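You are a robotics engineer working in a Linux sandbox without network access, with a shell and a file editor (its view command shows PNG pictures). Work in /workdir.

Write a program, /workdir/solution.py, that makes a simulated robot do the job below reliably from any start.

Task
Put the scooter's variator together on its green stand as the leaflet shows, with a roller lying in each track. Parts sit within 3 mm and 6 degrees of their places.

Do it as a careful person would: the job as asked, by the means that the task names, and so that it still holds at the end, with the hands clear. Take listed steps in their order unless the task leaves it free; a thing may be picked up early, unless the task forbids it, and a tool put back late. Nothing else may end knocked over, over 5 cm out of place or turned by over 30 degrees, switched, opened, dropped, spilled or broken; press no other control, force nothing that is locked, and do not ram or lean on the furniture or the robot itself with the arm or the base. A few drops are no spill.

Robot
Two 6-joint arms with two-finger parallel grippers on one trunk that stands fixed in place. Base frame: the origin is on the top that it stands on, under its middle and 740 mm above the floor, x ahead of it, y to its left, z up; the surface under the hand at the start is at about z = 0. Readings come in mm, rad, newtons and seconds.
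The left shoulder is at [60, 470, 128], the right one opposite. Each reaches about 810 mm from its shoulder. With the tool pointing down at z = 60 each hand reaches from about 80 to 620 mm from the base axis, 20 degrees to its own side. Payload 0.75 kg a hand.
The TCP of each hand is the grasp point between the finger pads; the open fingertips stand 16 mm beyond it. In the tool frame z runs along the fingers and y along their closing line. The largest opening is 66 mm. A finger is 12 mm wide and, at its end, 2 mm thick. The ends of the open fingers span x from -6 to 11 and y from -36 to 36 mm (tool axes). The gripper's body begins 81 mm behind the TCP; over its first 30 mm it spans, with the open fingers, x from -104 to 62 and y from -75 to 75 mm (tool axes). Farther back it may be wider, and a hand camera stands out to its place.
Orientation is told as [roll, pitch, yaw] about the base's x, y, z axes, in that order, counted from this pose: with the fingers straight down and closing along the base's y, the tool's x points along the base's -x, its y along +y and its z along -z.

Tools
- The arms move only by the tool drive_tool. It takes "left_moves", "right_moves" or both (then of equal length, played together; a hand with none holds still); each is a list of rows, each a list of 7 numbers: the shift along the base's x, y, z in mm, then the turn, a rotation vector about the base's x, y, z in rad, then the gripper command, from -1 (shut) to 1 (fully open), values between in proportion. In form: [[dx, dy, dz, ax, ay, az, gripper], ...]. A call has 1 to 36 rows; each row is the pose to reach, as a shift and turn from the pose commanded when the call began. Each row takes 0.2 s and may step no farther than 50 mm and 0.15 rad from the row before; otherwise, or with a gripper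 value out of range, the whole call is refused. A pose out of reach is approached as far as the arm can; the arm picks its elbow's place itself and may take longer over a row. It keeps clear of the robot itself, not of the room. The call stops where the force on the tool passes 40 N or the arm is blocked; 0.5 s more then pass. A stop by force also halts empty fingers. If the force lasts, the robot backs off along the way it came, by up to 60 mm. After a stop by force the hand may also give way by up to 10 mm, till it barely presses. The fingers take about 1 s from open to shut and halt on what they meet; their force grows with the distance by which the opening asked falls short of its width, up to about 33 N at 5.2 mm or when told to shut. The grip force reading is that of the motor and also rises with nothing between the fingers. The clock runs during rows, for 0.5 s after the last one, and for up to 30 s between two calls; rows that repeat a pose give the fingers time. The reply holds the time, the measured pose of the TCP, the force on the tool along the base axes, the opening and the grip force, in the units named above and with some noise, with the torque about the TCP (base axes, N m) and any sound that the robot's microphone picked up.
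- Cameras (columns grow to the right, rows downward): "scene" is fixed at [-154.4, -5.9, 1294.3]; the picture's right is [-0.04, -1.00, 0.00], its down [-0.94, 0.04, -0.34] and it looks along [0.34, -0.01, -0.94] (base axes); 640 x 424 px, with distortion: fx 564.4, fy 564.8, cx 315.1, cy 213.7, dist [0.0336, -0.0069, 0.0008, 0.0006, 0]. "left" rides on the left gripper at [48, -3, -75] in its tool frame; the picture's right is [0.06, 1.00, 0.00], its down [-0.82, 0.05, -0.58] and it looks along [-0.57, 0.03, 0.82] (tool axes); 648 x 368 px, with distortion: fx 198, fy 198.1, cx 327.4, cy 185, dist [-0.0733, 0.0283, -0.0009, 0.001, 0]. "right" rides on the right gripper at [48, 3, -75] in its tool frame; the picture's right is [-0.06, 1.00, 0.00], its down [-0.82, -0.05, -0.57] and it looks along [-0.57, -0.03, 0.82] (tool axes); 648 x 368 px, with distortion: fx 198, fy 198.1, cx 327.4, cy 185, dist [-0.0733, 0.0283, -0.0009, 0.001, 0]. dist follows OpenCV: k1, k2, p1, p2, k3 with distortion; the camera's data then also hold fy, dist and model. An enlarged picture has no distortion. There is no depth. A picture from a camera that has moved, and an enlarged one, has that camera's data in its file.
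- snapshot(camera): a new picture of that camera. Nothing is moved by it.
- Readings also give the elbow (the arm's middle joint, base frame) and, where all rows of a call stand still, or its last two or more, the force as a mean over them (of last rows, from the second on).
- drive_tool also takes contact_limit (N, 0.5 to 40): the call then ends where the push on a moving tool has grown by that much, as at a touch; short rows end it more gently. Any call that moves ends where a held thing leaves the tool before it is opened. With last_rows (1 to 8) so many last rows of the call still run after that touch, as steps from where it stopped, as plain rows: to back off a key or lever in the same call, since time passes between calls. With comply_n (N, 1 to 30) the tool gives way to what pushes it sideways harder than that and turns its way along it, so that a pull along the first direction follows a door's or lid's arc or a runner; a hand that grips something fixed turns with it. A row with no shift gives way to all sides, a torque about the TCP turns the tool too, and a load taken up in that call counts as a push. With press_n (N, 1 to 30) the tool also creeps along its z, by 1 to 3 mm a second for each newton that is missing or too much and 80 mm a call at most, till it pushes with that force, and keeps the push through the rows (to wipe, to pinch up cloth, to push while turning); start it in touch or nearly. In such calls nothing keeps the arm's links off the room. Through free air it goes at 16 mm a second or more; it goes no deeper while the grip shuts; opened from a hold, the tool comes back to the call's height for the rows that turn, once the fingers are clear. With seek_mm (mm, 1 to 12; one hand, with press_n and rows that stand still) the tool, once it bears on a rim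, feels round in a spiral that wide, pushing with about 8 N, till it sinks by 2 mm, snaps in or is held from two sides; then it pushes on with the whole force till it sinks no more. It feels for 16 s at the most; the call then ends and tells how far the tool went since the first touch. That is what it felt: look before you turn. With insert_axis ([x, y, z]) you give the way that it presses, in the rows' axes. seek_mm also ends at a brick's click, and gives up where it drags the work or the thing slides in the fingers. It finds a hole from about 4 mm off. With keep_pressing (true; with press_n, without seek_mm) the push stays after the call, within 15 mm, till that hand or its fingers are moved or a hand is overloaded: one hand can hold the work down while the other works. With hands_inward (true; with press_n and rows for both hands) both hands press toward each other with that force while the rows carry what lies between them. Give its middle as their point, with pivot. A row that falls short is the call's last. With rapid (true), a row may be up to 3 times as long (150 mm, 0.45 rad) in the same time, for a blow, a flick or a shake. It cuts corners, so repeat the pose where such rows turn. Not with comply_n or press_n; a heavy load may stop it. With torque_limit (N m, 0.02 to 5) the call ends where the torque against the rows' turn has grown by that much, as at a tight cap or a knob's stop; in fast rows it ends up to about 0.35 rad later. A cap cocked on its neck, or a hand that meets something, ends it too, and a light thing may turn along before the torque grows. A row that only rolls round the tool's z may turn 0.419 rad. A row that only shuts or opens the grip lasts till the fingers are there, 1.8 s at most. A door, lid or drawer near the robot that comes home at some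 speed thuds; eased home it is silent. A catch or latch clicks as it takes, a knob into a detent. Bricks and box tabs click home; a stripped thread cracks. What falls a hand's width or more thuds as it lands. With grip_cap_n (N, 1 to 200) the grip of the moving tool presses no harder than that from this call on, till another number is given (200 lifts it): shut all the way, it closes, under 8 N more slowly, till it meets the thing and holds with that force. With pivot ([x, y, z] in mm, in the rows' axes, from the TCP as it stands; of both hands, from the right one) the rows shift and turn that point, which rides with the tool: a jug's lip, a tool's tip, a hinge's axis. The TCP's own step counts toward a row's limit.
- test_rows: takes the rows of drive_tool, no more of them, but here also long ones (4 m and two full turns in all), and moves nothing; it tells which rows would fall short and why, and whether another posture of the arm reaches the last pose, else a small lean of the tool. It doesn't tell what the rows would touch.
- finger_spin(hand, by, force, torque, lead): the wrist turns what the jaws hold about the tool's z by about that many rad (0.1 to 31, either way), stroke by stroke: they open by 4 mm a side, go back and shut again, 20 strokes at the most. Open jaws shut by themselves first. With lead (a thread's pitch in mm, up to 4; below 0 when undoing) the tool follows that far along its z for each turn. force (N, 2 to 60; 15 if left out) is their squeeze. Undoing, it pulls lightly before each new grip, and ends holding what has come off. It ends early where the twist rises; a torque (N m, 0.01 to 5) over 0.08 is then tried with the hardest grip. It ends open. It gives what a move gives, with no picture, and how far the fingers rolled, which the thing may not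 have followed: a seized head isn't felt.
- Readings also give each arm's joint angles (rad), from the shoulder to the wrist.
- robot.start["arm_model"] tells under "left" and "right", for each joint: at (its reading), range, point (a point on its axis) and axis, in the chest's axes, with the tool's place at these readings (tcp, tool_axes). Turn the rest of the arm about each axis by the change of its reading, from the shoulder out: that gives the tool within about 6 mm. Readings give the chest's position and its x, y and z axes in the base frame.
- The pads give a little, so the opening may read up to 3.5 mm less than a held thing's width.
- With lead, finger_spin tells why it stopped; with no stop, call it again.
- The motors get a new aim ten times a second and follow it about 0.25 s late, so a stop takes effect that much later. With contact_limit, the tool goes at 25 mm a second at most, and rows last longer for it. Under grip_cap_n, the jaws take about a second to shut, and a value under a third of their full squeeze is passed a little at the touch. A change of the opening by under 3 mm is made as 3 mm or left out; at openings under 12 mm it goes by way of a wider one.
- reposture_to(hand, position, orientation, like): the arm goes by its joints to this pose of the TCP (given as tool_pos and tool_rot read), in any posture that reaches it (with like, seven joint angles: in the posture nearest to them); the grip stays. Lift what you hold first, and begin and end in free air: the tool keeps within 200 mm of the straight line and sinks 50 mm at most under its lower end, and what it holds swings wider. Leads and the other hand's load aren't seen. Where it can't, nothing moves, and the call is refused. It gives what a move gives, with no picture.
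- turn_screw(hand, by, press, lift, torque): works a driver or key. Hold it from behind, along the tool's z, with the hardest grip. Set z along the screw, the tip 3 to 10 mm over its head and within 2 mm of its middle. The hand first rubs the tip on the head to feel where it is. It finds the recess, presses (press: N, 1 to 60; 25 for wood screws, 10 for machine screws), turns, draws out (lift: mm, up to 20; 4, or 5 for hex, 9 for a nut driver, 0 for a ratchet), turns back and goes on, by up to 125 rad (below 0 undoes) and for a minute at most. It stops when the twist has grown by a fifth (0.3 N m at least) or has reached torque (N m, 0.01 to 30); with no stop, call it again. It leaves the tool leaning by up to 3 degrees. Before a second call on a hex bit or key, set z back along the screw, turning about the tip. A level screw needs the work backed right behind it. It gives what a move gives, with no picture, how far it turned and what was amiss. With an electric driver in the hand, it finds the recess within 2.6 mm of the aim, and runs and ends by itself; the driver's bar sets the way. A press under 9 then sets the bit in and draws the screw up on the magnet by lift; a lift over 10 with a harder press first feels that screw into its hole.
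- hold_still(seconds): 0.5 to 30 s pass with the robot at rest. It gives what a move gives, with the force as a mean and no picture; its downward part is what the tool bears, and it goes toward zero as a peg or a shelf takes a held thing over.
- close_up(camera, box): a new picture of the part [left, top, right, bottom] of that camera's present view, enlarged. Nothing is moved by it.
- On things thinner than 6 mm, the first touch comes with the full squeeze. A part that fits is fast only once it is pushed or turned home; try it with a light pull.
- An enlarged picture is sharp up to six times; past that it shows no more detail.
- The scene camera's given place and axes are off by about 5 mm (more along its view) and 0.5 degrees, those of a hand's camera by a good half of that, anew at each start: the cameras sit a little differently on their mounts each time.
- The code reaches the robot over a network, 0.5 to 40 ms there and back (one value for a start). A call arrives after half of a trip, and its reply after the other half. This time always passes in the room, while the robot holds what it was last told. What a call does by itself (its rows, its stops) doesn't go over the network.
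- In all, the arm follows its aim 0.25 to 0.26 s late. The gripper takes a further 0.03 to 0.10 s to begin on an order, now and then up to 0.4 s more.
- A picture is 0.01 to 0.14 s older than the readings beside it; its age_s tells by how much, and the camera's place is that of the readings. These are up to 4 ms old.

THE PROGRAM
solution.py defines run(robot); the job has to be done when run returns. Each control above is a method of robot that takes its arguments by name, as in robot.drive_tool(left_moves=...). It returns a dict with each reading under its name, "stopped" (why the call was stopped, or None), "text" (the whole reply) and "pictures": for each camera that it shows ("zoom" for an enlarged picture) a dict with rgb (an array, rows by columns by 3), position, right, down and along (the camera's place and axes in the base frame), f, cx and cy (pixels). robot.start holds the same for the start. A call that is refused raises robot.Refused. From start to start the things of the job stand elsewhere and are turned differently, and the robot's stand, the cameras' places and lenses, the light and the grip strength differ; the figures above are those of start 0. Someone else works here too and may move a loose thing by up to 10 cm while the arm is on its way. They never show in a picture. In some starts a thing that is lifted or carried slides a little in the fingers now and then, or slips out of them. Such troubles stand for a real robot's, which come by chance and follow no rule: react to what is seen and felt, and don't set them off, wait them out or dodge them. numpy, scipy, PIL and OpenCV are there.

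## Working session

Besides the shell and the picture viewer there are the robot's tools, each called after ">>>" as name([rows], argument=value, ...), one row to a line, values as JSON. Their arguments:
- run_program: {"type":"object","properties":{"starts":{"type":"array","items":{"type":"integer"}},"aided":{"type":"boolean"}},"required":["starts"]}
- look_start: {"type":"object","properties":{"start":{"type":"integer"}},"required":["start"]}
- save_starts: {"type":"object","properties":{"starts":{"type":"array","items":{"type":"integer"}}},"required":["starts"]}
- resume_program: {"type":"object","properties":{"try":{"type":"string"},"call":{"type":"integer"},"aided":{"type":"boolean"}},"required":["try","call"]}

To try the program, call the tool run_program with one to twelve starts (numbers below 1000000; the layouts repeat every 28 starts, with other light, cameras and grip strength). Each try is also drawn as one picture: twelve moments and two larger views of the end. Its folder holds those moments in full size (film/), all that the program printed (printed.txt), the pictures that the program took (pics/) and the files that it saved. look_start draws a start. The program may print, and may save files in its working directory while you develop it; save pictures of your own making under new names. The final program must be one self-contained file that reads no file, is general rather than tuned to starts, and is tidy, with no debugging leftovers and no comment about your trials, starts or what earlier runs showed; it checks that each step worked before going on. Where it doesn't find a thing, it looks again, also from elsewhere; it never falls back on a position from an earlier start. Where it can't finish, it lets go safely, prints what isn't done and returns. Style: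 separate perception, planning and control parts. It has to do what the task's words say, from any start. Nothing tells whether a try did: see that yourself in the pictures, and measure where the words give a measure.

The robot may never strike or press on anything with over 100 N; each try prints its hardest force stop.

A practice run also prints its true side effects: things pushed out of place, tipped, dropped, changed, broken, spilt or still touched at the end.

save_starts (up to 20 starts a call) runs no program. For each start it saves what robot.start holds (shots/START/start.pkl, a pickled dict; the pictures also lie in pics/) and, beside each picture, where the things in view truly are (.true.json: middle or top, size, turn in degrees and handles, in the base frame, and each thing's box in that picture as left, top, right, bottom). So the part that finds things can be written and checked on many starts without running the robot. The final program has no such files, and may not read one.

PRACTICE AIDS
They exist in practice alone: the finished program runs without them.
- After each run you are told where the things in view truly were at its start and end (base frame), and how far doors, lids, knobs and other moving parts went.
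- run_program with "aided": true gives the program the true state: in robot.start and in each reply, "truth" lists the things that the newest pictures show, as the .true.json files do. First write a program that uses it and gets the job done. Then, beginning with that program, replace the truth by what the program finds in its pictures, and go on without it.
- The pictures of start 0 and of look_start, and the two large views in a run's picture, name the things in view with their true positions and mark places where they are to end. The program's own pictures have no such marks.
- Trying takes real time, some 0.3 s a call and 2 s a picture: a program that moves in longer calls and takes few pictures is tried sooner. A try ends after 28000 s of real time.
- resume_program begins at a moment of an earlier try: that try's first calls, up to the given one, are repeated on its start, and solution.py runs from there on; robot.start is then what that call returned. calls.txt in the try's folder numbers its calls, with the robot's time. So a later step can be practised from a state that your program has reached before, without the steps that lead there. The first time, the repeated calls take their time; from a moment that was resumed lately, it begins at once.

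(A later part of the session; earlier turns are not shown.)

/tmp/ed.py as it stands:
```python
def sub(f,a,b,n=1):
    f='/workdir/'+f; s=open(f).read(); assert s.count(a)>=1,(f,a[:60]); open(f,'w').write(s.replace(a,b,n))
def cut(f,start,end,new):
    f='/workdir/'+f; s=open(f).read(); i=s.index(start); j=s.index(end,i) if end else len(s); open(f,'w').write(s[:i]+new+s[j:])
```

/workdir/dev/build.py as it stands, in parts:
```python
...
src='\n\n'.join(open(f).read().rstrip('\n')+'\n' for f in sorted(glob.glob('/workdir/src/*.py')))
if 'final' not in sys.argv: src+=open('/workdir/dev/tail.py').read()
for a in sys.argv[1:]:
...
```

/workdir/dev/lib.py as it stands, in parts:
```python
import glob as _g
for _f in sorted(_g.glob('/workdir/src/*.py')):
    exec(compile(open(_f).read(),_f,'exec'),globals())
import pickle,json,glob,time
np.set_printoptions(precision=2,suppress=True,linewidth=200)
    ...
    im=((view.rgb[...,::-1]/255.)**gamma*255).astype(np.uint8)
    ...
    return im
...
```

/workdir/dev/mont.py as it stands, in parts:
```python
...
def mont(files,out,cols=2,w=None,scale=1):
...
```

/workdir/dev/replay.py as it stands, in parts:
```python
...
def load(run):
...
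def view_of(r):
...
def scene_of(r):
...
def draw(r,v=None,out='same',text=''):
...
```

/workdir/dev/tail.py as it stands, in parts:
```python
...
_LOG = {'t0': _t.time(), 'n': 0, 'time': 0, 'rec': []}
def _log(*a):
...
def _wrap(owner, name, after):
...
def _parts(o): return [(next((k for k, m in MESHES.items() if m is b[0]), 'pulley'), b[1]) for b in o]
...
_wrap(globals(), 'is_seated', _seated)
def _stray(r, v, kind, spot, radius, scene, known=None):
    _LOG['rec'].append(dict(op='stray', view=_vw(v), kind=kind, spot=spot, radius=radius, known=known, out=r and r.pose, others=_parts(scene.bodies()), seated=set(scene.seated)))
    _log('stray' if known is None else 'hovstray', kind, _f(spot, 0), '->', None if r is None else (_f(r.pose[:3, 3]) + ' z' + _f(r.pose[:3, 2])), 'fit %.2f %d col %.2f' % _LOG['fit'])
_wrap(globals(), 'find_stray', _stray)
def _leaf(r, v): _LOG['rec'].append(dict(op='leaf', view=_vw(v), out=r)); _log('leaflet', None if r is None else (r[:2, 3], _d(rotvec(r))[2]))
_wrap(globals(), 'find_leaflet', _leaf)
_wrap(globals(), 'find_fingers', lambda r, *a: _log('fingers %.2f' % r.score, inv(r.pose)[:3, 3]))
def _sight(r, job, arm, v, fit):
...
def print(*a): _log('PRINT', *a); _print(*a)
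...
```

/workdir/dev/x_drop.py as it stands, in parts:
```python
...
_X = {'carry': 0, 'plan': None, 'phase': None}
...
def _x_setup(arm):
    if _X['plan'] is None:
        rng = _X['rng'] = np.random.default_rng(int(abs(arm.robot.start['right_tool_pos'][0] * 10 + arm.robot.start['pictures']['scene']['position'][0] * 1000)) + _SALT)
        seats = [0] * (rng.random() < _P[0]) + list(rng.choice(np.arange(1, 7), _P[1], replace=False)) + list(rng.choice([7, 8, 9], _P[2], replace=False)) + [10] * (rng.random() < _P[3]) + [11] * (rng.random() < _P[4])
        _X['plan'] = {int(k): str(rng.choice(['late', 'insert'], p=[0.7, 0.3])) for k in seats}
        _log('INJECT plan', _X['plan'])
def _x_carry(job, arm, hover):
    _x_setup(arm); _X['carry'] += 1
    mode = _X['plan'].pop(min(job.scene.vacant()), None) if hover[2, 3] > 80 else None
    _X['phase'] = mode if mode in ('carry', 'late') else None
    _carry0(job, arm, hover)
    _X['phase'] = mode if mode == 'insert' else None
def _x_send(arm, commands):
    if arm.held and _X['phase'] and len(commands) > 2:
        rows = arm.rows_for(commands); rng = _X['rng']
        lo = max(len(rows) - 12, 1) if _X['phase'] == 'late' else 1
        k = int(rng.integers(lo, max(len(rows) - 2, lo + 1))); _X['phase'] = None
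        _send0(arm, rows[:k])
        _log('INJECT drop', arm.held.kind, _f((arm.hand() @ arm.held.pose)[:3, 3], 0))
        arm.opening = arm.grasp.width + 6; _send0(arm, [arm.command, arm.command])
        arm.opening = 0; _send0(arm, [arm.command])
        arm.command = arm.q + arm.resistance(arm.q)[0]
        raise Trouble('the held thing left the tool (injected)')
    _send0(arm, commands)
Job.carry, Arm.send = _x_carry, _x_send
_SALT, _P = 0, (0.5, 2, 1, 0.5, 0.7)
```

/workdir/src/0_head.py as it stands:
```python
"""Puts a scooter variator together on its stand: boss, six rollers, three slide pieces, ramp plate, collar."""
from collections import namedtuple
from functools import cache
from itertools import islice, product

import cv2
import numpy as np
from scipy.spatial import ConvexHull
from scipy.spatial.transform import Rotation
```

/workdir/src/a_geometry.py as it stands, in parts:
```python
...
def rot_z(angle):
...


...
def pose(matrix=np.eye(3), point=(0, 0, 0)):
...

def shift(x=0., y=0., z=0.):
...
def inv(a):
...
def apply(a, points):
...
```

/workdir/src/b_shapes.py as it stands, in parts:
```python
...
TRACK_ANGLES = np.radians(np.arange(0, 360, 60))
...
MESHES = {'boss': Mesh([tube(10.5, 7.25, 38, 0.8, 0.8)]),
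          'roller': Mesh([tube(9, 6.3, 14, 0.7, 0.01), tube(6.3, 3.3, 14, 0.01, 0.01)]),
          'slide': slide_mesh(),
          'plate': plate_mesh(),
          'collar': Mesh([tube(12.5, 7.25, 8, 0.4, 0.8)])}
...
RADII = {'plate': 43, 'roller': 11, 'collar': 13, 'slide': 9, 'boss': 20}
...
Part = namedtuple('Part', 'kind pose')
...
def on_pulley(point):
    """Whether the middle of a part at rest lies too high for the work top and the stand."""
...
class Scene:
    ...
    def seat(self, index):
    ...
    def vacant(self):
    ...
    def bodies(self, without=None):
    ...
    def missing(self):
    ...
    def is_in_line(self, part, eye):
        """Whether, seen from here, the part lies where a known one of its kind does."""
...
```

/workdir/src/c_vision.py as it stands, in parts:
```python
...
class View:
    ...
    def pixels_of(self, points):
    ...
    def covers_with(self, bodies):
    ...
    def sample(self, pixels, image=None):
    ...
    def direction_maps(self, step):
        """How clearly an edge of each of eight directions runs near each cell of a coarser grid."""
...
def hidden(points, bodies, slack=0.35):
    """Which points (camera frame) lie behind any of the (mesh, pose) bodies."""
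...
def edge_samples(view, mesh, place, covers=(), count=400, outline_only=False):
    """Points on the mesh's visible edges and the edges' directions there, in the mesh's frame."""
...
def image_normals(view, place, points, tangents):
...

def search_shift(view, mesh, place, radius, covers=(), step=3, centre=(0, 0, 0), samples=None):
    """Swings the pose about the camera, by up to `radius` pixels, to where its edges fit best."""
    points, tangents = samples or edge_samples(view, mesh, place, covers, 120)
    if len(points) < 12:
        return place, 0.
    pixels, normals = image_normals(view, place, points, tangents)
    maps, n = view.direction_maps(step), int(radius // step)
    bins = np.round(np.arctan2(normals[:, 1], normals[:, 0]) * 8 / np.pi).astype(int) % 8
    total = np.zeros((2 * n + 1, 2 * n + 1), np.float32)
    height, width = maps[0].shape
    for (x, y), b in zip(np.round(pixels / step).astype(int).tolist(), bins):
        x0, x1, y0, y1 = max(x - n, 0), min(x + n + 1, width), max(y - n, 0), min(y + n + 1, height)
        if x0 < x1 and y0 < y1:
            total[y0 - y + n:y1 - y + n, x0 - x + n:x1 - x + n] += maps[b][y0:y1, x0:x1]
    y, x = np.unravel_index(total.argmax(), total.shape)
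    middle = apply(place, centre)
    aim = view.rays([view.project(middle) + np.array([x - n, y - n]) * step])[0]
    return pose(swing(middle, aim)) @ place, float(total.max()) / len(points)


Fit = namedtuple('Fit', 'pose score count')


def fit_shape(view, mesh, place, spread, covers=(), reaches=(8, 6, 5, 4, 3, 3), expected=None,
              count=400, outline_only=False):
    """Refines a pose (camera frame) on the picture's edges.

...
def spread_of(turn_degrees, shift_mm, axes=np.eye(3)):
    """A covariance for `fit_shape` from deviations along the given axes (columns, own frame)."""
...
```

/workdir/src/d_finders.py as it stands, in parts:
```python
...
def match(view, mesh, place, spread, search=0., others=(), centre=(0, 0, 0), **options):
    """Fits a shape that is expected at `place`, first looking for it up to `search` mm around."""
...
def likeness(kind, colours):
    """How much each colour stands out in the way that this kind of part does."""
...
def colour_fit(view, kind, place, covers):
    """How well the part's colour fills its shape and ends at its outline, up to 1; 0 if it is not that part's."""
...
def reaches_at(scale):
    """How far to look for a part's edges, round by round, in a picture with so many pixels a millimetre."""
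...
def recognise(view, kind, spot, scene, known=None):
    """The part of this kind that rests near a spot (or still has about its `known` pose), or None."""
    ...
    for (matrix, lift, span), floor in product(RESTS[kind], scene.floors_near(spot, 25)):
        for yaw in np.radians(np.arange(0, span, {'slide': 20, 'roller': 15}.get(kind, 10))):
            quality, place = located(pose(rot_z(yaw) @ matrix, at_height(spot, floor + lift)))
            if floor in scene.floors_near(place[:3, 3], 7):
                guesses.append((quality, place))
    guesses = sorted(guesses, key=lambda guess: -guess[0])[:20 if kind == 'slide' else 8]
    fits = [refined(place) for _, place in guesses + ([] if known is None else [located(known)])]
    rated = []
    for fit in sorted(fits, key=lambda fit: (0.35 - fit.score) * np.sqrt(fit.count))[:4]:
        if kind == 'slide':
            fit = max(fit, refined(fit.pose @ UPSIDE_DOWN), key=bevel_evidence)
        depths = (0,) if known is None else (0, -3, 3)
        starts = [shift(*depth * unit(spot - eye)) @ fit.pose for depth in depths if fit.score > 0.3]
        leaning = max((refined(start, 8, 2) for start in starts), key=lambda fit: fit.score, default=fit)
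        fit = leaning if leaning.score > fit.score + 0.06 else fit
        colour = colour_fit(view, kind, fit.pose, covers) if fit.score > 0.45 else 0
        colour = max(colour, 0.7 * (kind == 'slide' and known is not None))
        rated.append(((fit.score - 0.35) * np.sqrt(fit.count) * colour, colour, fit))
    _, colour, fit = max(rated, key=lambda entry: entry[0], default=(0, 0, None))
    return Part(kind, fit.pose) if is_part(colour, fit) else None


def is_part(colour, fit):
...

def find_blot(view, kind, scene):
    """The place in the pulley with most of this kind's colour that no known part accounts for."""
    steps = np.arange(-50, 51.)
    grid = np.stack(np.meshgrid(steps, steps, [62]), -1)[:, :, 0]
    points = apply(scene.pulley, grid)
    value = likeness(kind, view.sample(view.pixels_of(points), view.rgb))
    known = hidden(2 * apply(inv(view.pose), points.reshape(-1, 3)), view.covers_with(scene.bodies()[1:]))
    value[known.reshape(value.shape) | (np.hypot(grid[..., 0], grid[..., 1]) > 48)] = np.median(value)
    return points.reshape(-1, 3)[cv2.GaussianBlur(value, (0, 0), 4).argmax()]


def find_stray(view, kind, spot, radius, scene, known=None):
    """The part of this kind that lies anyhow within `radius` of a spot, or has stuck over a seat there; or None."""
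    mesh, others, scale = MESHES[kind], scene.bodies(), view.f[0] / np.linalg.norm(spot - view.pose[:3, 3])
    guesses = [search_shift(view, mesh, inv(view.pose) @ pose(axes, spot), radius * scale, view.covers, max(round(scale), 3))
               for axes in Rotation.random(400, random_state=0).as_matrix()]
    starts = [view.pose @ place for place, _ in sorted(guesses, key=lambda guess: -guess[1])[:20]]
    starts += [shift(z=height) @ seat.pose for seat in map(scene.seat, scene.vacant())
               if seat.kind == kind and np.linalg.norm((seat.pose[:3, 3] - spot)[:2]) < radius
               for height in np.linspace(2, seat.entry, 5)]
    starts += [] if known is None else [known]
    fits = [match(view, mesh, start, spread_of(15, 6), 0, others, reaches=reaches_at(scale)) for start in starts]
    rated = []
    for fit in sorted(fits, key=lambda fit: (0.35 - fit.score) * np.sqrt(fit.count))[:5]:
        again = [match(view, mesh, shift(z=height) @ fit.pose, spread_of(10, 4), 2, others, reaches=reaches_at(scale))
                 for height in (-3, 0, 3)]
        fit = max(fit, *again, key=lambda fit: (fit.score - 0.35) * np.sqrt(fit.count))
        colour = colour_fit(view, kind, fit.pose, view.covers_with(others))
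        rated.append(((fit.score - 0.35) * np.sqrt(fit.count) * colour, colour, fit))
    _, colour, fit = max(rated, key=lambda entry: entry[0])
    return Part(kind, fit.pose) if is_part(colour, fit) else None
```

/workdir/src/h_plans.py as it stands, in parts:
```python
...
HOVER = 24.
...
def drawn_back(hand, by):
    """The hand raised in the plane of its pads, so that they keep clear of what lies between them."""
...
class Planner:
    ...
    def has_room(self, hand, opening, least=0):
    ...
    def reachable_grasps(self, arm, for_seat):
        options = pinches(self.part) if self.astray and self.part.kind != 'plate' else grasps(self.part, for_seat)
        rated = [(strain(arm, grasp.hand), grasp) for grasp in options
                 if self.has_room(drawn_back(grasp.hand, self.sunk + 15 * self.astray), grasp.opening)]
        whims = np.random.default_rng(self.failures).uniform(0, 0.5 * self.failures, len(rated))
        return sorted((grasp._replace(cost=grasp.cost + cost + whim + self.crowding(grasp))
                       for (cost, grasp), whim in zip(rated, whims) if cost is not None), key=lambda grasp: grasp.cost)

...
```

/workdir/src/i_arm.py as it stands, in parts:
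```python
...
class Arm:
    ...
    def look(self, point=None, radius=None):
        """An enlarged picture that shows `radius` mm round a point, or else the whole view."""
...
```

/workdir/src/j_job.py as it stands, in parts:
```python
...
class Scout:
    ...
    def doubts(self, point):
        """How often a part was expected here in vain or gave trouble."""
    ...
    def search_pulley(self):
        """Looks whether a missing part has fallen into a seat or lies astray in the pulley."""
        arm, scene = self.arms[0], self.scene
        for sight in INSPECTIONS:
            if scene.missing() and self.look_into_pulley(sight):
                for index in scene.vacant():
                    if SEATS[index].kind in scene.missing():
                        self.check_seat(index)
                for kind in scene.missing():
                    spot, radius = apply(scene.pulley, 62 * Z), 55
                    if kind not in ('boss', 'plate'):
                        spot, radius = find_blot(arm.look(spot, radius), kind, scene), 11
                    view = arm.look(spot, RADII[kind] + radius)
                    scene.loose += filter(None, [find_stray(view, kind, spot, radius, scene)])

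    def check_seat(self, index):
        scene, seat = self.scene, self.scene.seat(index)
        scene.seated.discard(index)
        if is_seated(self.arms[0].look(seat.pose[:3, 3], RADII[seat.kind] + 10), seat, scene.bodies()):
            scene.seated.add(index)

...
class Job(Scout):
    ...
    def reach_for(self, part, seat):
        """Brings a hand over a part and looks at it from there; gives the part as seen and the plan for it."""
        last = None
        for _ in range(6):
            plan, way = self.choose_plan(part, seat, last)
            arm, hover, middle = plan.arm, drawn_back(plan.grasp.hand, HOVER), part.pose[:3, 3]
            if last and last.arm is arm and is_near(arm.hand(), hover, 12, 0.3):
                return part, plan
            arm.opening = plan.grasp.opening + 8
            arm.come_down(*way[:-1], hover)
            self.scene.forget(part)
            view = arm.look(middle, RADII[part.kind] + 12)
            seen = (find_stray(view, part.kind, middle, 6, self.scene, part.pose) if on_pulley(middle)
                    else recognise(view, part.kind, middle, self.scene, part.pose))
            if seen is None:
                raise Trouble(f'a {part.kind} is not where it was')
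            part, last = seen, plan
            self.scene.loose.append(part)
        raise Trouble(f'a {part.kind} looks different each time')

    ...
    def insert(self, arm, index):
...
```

View /tmp/a.png

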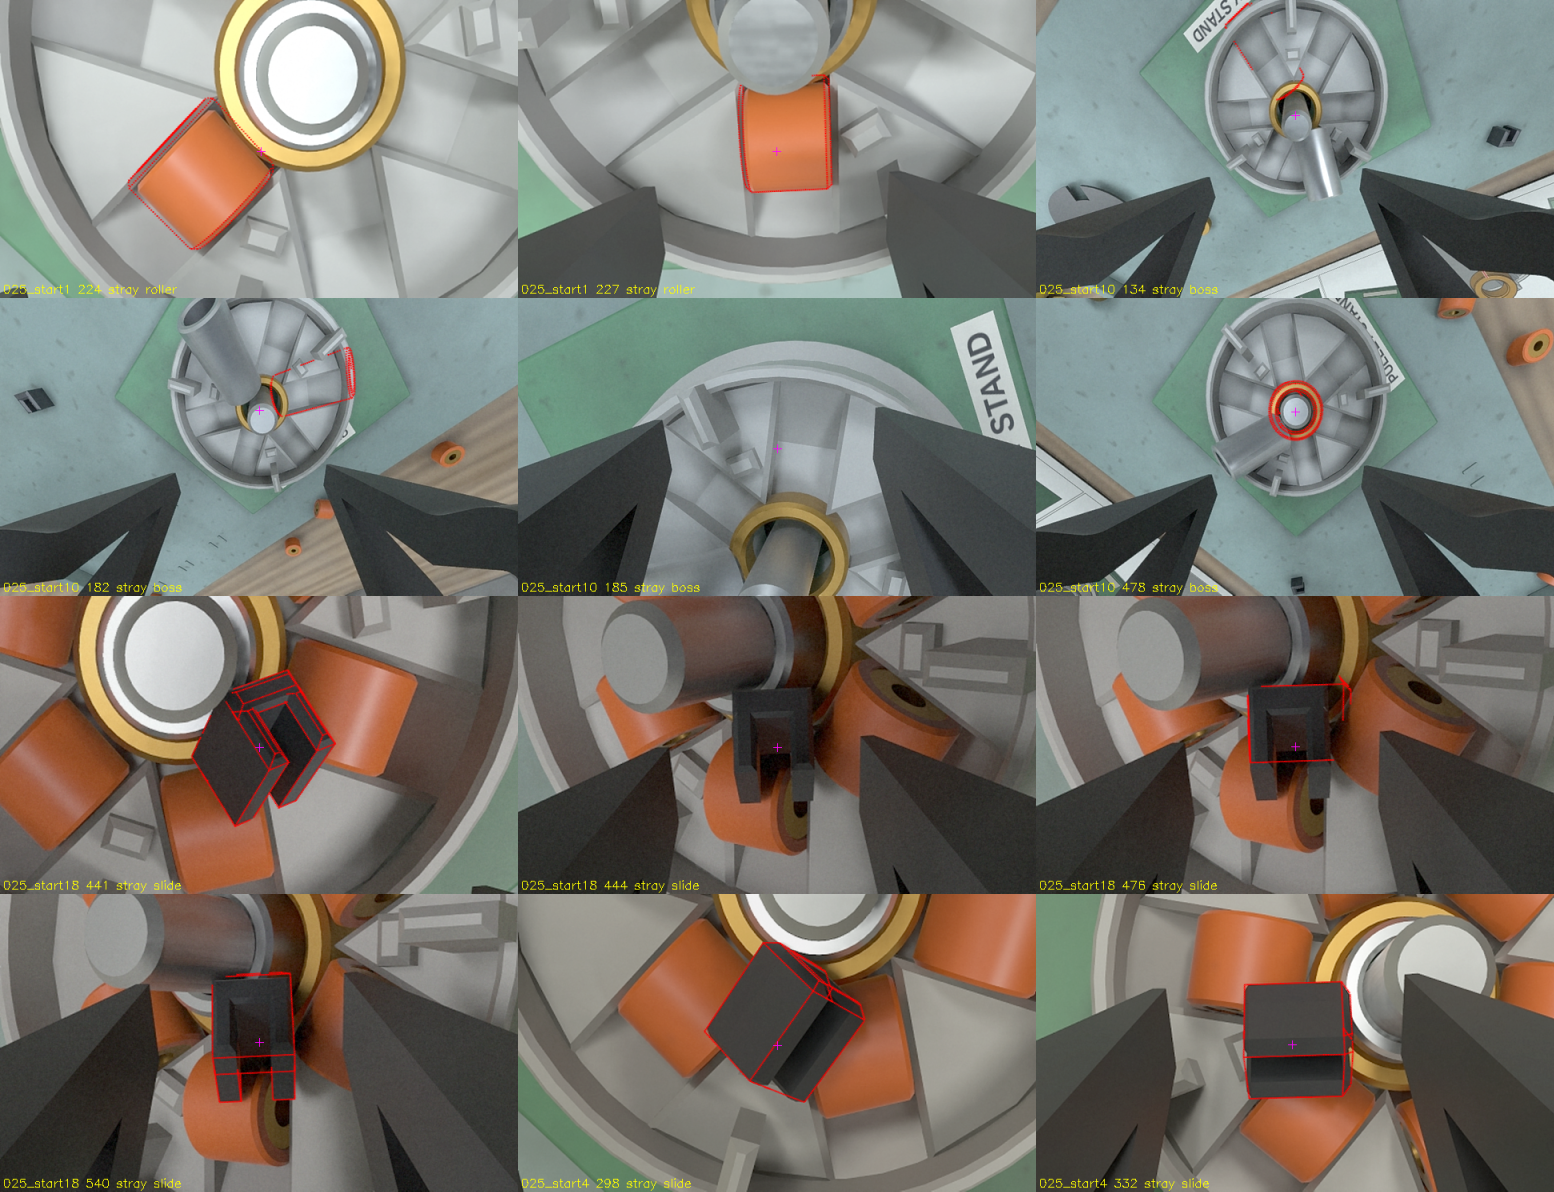

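```bash
cd /workdir/dev; python - <<'EOF'
from ed import *
V='src/c_vision.py'; D='src/d_finders.py'; J='src/j_job.py'; H='src/h_plans.py'
sub(V,'''def search_shift(''','''def edge_cells(view, place, samples, step):
    """Where in the direction maps these edge samples lie: column, row and direction."""
    pixels, normals = image_normals(view, place, *samples)
    directions = np.round(np.arctan2(normals[:, 1], normals[:, 0]) * 8 / np.pi) % 8
    return np.c_[np.round(pixels / step), directions].astype(int).tolist()


def discount(view, covers, step):
    """Wipes the edges of known bodies from the direction maps."""
    maps = view.direction_maps(step)
    for mesh, place in covers:
        for x, y, direction in edge_cells(view, place, edge_samples(view, mesh, place, covers, 1200), step):
            for k in (-1, 0, 1):
                maps[(direction + k) % 8][max(y - 1, 0):y + 2, max(x - 1, 0):x + 2] = 0


def search_shift(''')
cut(V,'    points, tangents = samples or edge_samples(view, mesh, place, covers, 120)','        x0, x1, y0, y1 =','''    cells = edge_cells(view, place, samples or edge_samples(view, mesh, place, covers, 120), step)
    if len(cells) < 12:
        return place, 0.
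    maps, n = view.direction_maps(step), int(radius // step)
    total = np.zeros((2 * n + 1, 2 * n + 1), np.float32)
    height, width = maps[0].shape
    for x, y, direction in cells:
''')
sub(V,'+= maps[b][y0:y1, x0:x1]','+= maps[direction][y0:y1, x0:x1]')
sub(V,'float(total.max()) / len(points)','float(total.max()) / len(cells)')
sub(V,'''Fit = namedtuple('Fit', 'pose score count')
''','''Fit = namedtuple('Fit', 'pose score count')


def evidence(fit):
    return (fit.score - 0.35) * np.sqrt(fit.count)
''')
sub(D,'''    for fit in sorted(fits, key=lambda fit: (0.35 - fit.score) * np.sqrt(fit.count))[:4]:''','''    for fit in sorted(fits, key=evidence, reverse=True)[:4]:''')
sub(D,'''        rated.append(((fit.score - 0.35) * np.sqrt(fit.count) * colour, colour, fit))
    _, colour, fit = max(rated, key=lambda entry: entry[0], default=(0, 0, None))''','''        rated.append((evidence(fit) * colour, colour, fit))
    _, colour, fit = max(rated, key=lambda entry: entry[0], default=(0, 0, None))''')
cut(D,'def find_stray(',None,'''def refit(view, kind, place, others):
    """Fits a part that need not rest squarely, from about this pose."""
    scale = view.f[0] / np.linalg.norm((place - view.pose)[:3, 3])
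    spread = spread_of(6, [1.5, 1.5, 3], place[:3, :3].T)
    return max((match(view, MESHES[kind], shift(z=height) @ place, spread, search, others, reaches=reaches_at(scale))
                for height in (-3, 0, 3) for search in (0, 3)), key=evidence)


def find_stray(view, kind, spot, radius, scene):
    """The part of this kind that lies anyhow within `radius` of a spot, or has stuck over a seat there; or None."""
    mesh, others, eye = MESHES[kind], scene.bodies(), view.pose[:3, 3]
    scale = view.f[0] / np.linalg.norm(spot - eye)
    covers, step = view.covers_with(others), max(round(scale), 3)
    discount(view, covers, step)
    guesses = [search_shift(view, mesh, inv(view.pose) @ pose(axes, spot + height * Z), radius * scale, view.covers, step)
               for axes, height in zip(Rotation.random(600, random_state=0).as_matrix(), cycle((-3, 4, 11)))]
    starts = [view.pose @ place for place, _ in sorted(guesses, key=lambda guess: -guess[1])[:20]]
    starts += [shift(z=height) @ seat.pose for seat in map(scene.seat, scene.vacant())
               if seat.kind == kind and np.linalg.norm((seat.pose[:3, 3] - spot)[:2]) < radius
               for height in np.linspace(2, seat.entry, 5)]
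    fits = [match(view, mesh, start, spread_of(15, 6), 0, others, reaches=reaches_at(scale)) for start in starts]
    fits = [refit(view, kind, fit.pose, others) for fit in sorted(fits, key=evidence, reverse=True)[:5]]
    rated = [(colour_fit(view, kind, fit.pose, covers), fit) for fit in fits]
    colour, fit = max(rated, key=lambda entry: entry[0] * evidence(entry[1]))
    part = Part(kind, fit.pose)
    return part if is_part(colour, fit) and not scene.is_in_line(part, eye) else None


def find_again(view, part, scene):
    """The part as a closer view shows it, or None if it is gone."""
    if not on_pulley(part.pose[:3, 3]):
        return recognise(view, part.kind, part.pose[:3, 3], scene, part.pose)
    fit = refit(view, part.kind, part.pose, scene.bodies())
    return Part(part.kind, fit.pose) if fit.score > 0.45 else None
''')
sub('src/0_head.py','import islice','import cycle, islice')
cut(J,'            view = arm.look(middle, RADII[part.kind] + 12)','            if seen is None:','''            seen = find_again(arm.look(middle, RADII[part.kind] + 12), part, self.scene)
''')
sub(J,'view = arm.look(spot, RADII[kind] + radius)\n','view = arm.look(spot, RADII[kind] + min(radius, 40))\n')
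sub(H,'''                 if self.has_room(drawn_back(grasp.hand, self.sunk + 15 * self.astray), grasp.opening)]''','''                 if self.has_room(drawn_back(grasp.hand, self.sunk + HOVER * self.astray), grasp.opening + 8 * self.astray)]''')
T='dev/tail.py'
sub(T,"_wrap(globals(), 'find_stray', _stray)","""_wrap(globals(), 'find_stray', _stray)
def _again(r, v, part, scene):
    if on_pulley(part.pose[:3, 3]): _LOG['fit'] = (_LOG['refit'].score, _LOG['refit'].count, 0); _stray(r, v, part.kind, part.pose[:3, 3], 0, scene, part.pose)
_wrap(globals(), 'find_again', _again); _wrap(globals(), 'refit', lambda r, *a: _LOG.__setitem__('refit', r))""")
EOF
cat > t_stray.py <<'EOF'
from replay import *
import lib
ims=[]
_ip=lib.is_part
def ip(c,f): lib.LAST=(f.score,f.count,c); return _ip(c,f)
lib.is_part=ip
for a in sys.argv[1:]:
    run,ns=a.split(':'); R=load(run)
    for r in R:
        if r['op']!='stray' or not (ns=='all' or str(r['view']['n']) in ns.split(',')): continue
        v=view_of(r); s=scene_of(r); s.seated=r['seated']; s.loose=s.loose[:len(s.loose)-len(s.seated)]; t=time.time()
        if r['known'] is None: p=find_stray(v,r['kind'],r['spot'],r['radius'],s); q='%.2f %d col %.2f'%lib.LAST
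        else: f=refit(v,r['kind'],r['known'],s.bodies()); p=Part(r['kind'],f.pose); q='again %.2f %d from %s'%(f.score,f.count,r['known'][:3,3].round(1))
        print(run,r['view']['n'],r['kind'],p and (p.pose[:3,3].round(1).tolist(),p.pose[:3,2].round(1).tolist()),q,'%.0fs'%(time.time()-t),flush=True)
        ims.append(draw(r,v,p and p.pose))
mont(ims[:12],'/tmp/a.png',3,scale=0.8)
EOF
export OMP_NUM_THREADS=1; python t_stray.py 025_start1:224,514 025_start10:134,182,478,524,574 025_start18:441,444,476 025_start4:332,376
```

```text
025_start1 224 roller None 0.38 373 col 0.51 4s
025_start1 514 roller None 0.42 148 col 0.35 3s
025_start10 134 boss None 0.40 231 col 0.80 2s
025_start10 182 boss None 0.49 230 col 0.80 2s
025_start10 478 boss None 0.47 271 col 0.80 2s
025_start10 524 boss ([-0.7, 2.4, 80.4], [0.0, -0.1, 1.0]) 0.62 356 col 0.80 2s
025_start10 574 boss None 0.50 177 col 0.80 2s
025_start18 441 slide ([0.3, 15.6, 64.3], [-0.6, -0.3, 0.7]) 0.62 788 col 0.83 3s
025_start18 444 slide ([0.6, 15.2, 64.7], [-0.6, -0.3, 0.7]) again 0.57 760 from [ 0.3 15.6 64.4] 0s
025_start18 476 slide ([0.7, 15.2, 64.4], [-0.6, -0.3, 0.7]) again 0.56 764 from [ 0.4 16.1 64.2] 0s
025_start4 332 slide ([17.0, 10.2, 67.1], [1.0, 0.2, -0.0]) again 0.68 552 from [16.4 10.8 66.3] 0s
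025_start4 376 slide ([12.7, 5.3, 72.6], [0.9, 0.3, -0.2]) again 0.71 290 from [15.3  8.3 70.1] 0s
```

View /tmp/a.png

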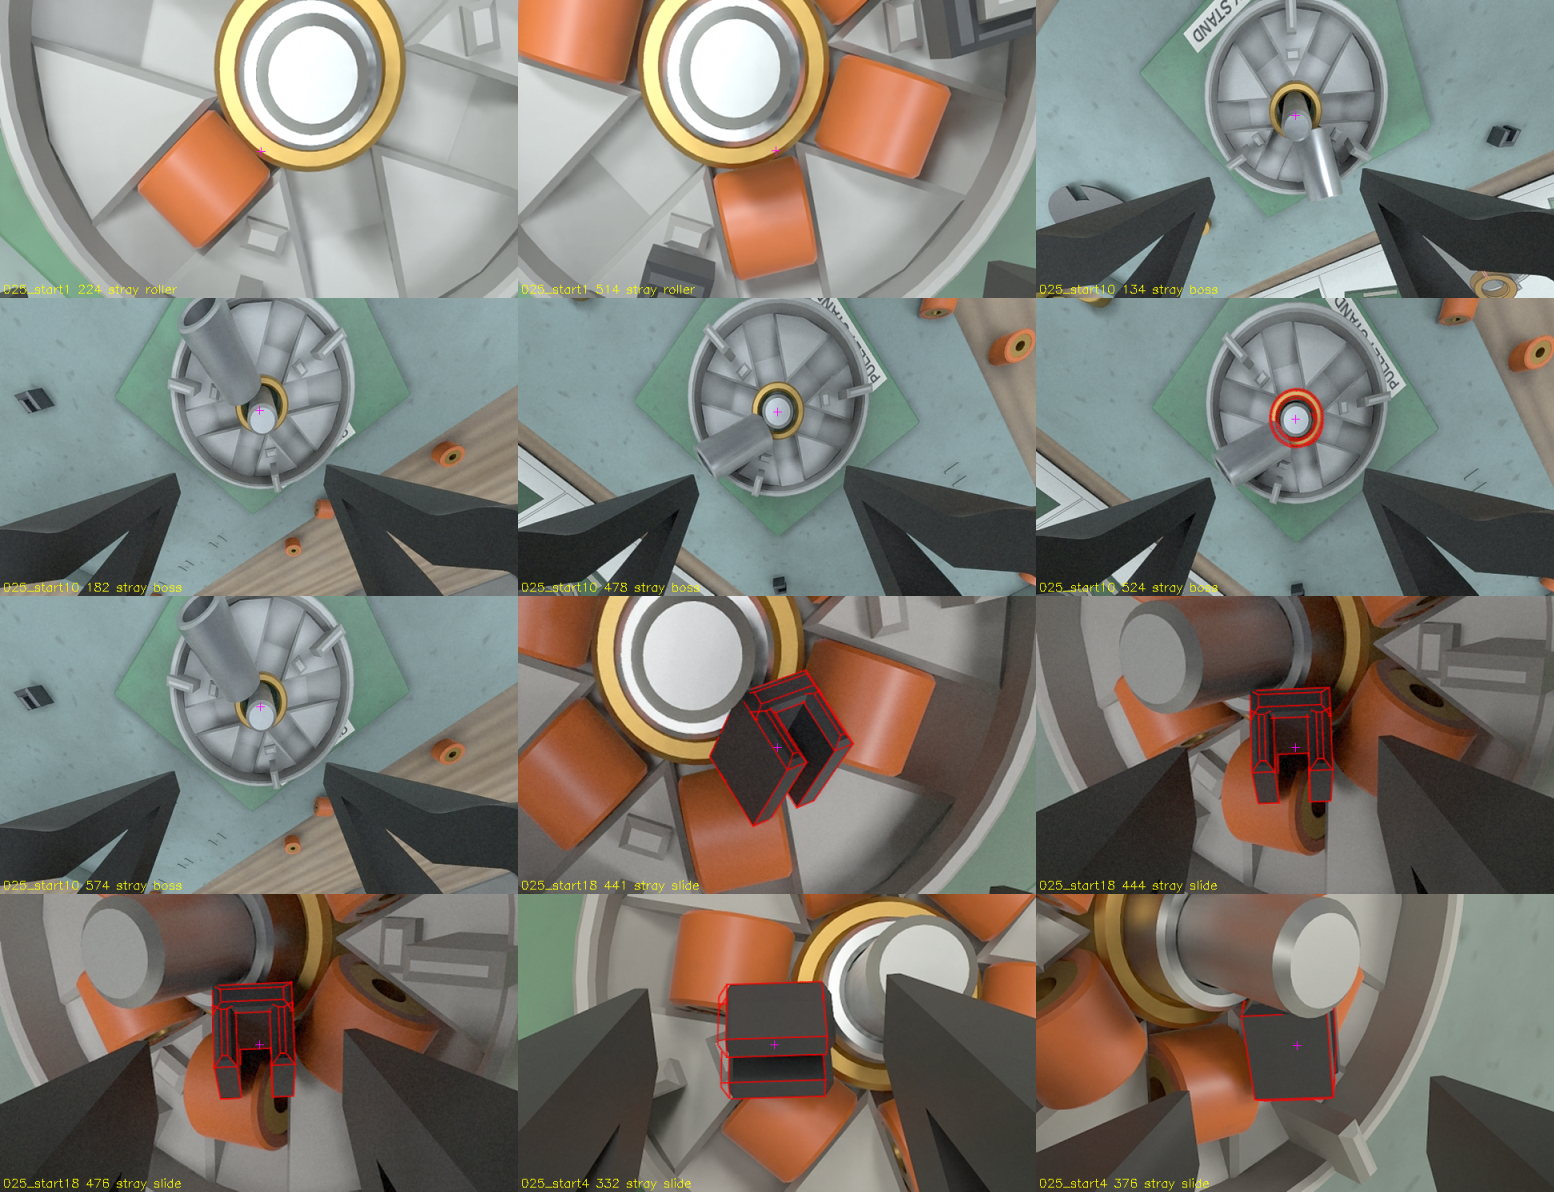

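```bash
cd /workdir/dev; export OMP_NUM_THREADS=1; cat > /tmp/t.py <<'EOF'
import sys; sys.path.insert(0,'/workdir/dev')
from replay import *
import lib
_ip=lib.is_part
def ip(c,f): lib.LAST=f; return _ip(c,f)
lib.is_part=ip
ims=[]
for r in load('025_start10'):
    if r['op']!='stray' or r['view']['n'] not in (134,182,478,524): continue
    v=view_of(r); s=scene_of(r); o=[]
    for spot in [np.array([0,0,62.])]+[rot_z(a)@[28,0,62] for a in TRACK_ANGLES+0.4]:
        find_stray(v,'boss',spot,16,s); o.append(lib.LAST)
    print(r['view']['n'],[('%.2f'%f.score,f.count) for f in o]); f=max(o,key=evidence); print(f.pose[:3,3],f.pose[:3,2]); ims.append(draw(r,v,f.pose))
mont(ims,'/tmp/a.png',2,scale=0.8)
EOF
python /tmp/t.py
```

```text
134 [('0.52', 202), ('0.59', 134), ('0.44', 160), ('0.46', 141), ('0.46', 200), ('0.53', 212), ('0.42', 245)]
[25.85 -7.59 69.36] [ 0.86 -0.24  0.45]
182 [('0.53', 170), ('0.47', 228), ('0.48', 226), ('0.44', 158), ('0.46', 129), ('0.53', 203), ('0.56', 191)]
[29.43 -3.82 69.12] [ 0.95 -0.26  0.19]
478 [('0.52', 227), ('0.77', 225), ('0.44', 182), ('0.51', 186), ('0.49', 198), ('0.43', 171), ('0.50', 240)]
[28.79 -3.01 68.09] [-0.89  0.26 -0.37]
524 [('0.62', 356), ('0.45', 234), ('0.45', 164), ('0.47', 178), ('0.49', 220), ('0.43', 194), ('0.45', 238)]
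[-0.74  2.44 80.39] [ 0.   -0.13  0.99]
```

```bash
cd /workdir/dev; python - <<'EOF'
from ed import *
V='src/c_vision.py'; D='src/d_finders.py'; J='src/j_job.py'; H='src/h_plans.py'
cut(D,'def find_blot(','def refit(','''def stray_spots(view, kind, scene):
    """Where to look for a stray: all round the pulley for a grey part, else where its colour is unaccounted for."""
    if kind in ('boss', 'plate'):
        return apply(scene.pulley, [62 * Z] + [rot_z(angle) @ [28, 0, 62] for angle in TRACK_ANGLES])
    steps = np.arange(-50, 51.)
    grid = np.stack(np.meshgrid(steps, steps, [62]), -1)[:, :, 0]
    points = apply(scene.pulley, grid)
    value = likeness(kind, view.sample(view.pixels_of(points), view.rgb))
    known = hidden(2 * apply(inv(view.pose), points.reshape(-1, 3)), view.covers_with(scene.bodies()[1:]))
    value[known.reshape(value.shape) | (np.hypot(grid[..., 0], grid[..., 1]) > 48)] = np.median(value)
    return [points.reshape(-1, 3)[cv2.GaussianBlur(value, (0, 0), 4).argmax()]]


''')
cut(D,'def find_stray(','def find_again(','''def find_stray(view, kind, spot, scene):
    """The fit of a part of this kind that lies anyhow near a spot, or has stuck over a seat there; or None."""
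    mesh, others, eye = MESHES[kind], scene.bodies(), view.pose[:3, 3]
    scale = view.f[0] / np.linalg.norm(spot - eye)
    covers, step = view.covers_with(others), max(round(scale), 3)
    discount(view, covers, step)
    guesses = [search_shift(view, mesh, inv(view.pose) @ pose(axes, spot + height * Z), 15 * scale, view.covers, step)
               for axes, height in zip(Rotation.random(600, random_state=0).as_matrix(), cycle((-3, 4, 11)))]
    starts = [view.pose @ place for place, _ in sorted(guesses, key=lambda guess: -guess[1])[:20]]
    starts += [shift(z=height) @ seat.pose for seat in map(scene.seat, scene.vacant()[:1])
               if seat.kind == kind and np.linalg.norm((seat.pose[:3, 3] - spot)[:2]) < 15 for height in range(2, 25, 4)]
    fits = [match(view, mesh, start, spread_of(15, 6), 0, others, reaches=reaches_at(scale)) for start in starts]
    fits = [refit(view, kind, fit.pose, others) for fit in sorted(fits, key=evidence, reverse=True)[:5]]
    rated = [(colour_fit(view, kind, fit.pose, covers), fit) for fit in fits]
    colour, fit = max(rated, key=lambda entry: entry[0] * evidence(entry[1]))
    return fit if is_part(colour, fit) and not scene.is_in_line(Part(kind, fit.pose), eye) else None


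''')
cut(J,'                for kind in scene.missing():\n                    spot, radius','    def check_seat(','''                for kind in scene.missing():
                    fits = [find_stray(arm.look(spot, RADII[kind] + 14), kind, spot, scene)
                            for spot in stray_spots(arm.look(apply(scene.pulley, 62 * Z), 55), kind, scene)]
                    fits = [fit for fit in fits if fit and self.doubts(fit.pose[:3, 3]) < 6]
                    if fits:
                        scene.loose.append(Part(kind, max(fits, key=evidence).pose))

''')
T='dev/tail.py'
sub(T,"def _stray(r, v, kind, spot, radius, scene, known=None):","def _stray(r, v, kind, spot, scene, known=None):")
sub(T,"radius=radius, known=known, out=r and r.pose, others=_parts(scene.bodies()), seated","known=known, out=r and r.pose, others=_parts(scene.bodies()), seated")
sub(T,"part.pose[:3, 3], 0, scene, part.pose)","part.pose[:3, 3], scene, part.pose)")
sub('dev/t_stray.py',"r['spot'],r['radius'],s)","r['spot'],s)")
s=open('x_drop.py').read()
i=s.index("        seats = [0]"); j=s.index("        _log('INJECT plan'")
s=s[:i]+"""        seats = [0] * _P[0] + list(rng.choice(np.arange(1, 7), _P[1], replace=False)) + list(rng.choice([7, 8, 9], _P[2], replace=False)) + [10] * _P[3] + [11] * _P[4]
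        _X['plan'] = [int(k) for k in seats]
"""+s[j:]
s=s.replace("mode = _X['plan'].pop(min(job.scene.vacant()), None) if hover[2, 3] > 80 else None","""mode, k = None, min(job.scene.vacant())
    if hover[2, 3] > 80 and k in _X['plan']: _X['plan'].remove(k); mode = 'late' if k in (0, 10, 11) or _X['rng'].random() < 0.6 else 'insert'""")
s=s.replace("k = int(rng.integers(lo, max(len(rows) - 2, lo + 1)))","k = int(rng.integers(lo, max(len(rows) - (9 if arm.held.kind in ('boss', 'plate', 'collar') else 2), lo + 1)))")
s=s.replace("max(len(rows) - 12, 1)","max(len(rows) - 11, 1)")
s=s.replace("_SALT, _P = 0, (0.5, 2, 1, 0.5, 0.7)","_SALT, _P = 1, (2, 0, 1, 2, 2)")
open('x_drop.py','w').write(s)
EOF
cd ..; python dev/build.py dev/x_drop.py
```

```text
2077 lines
```

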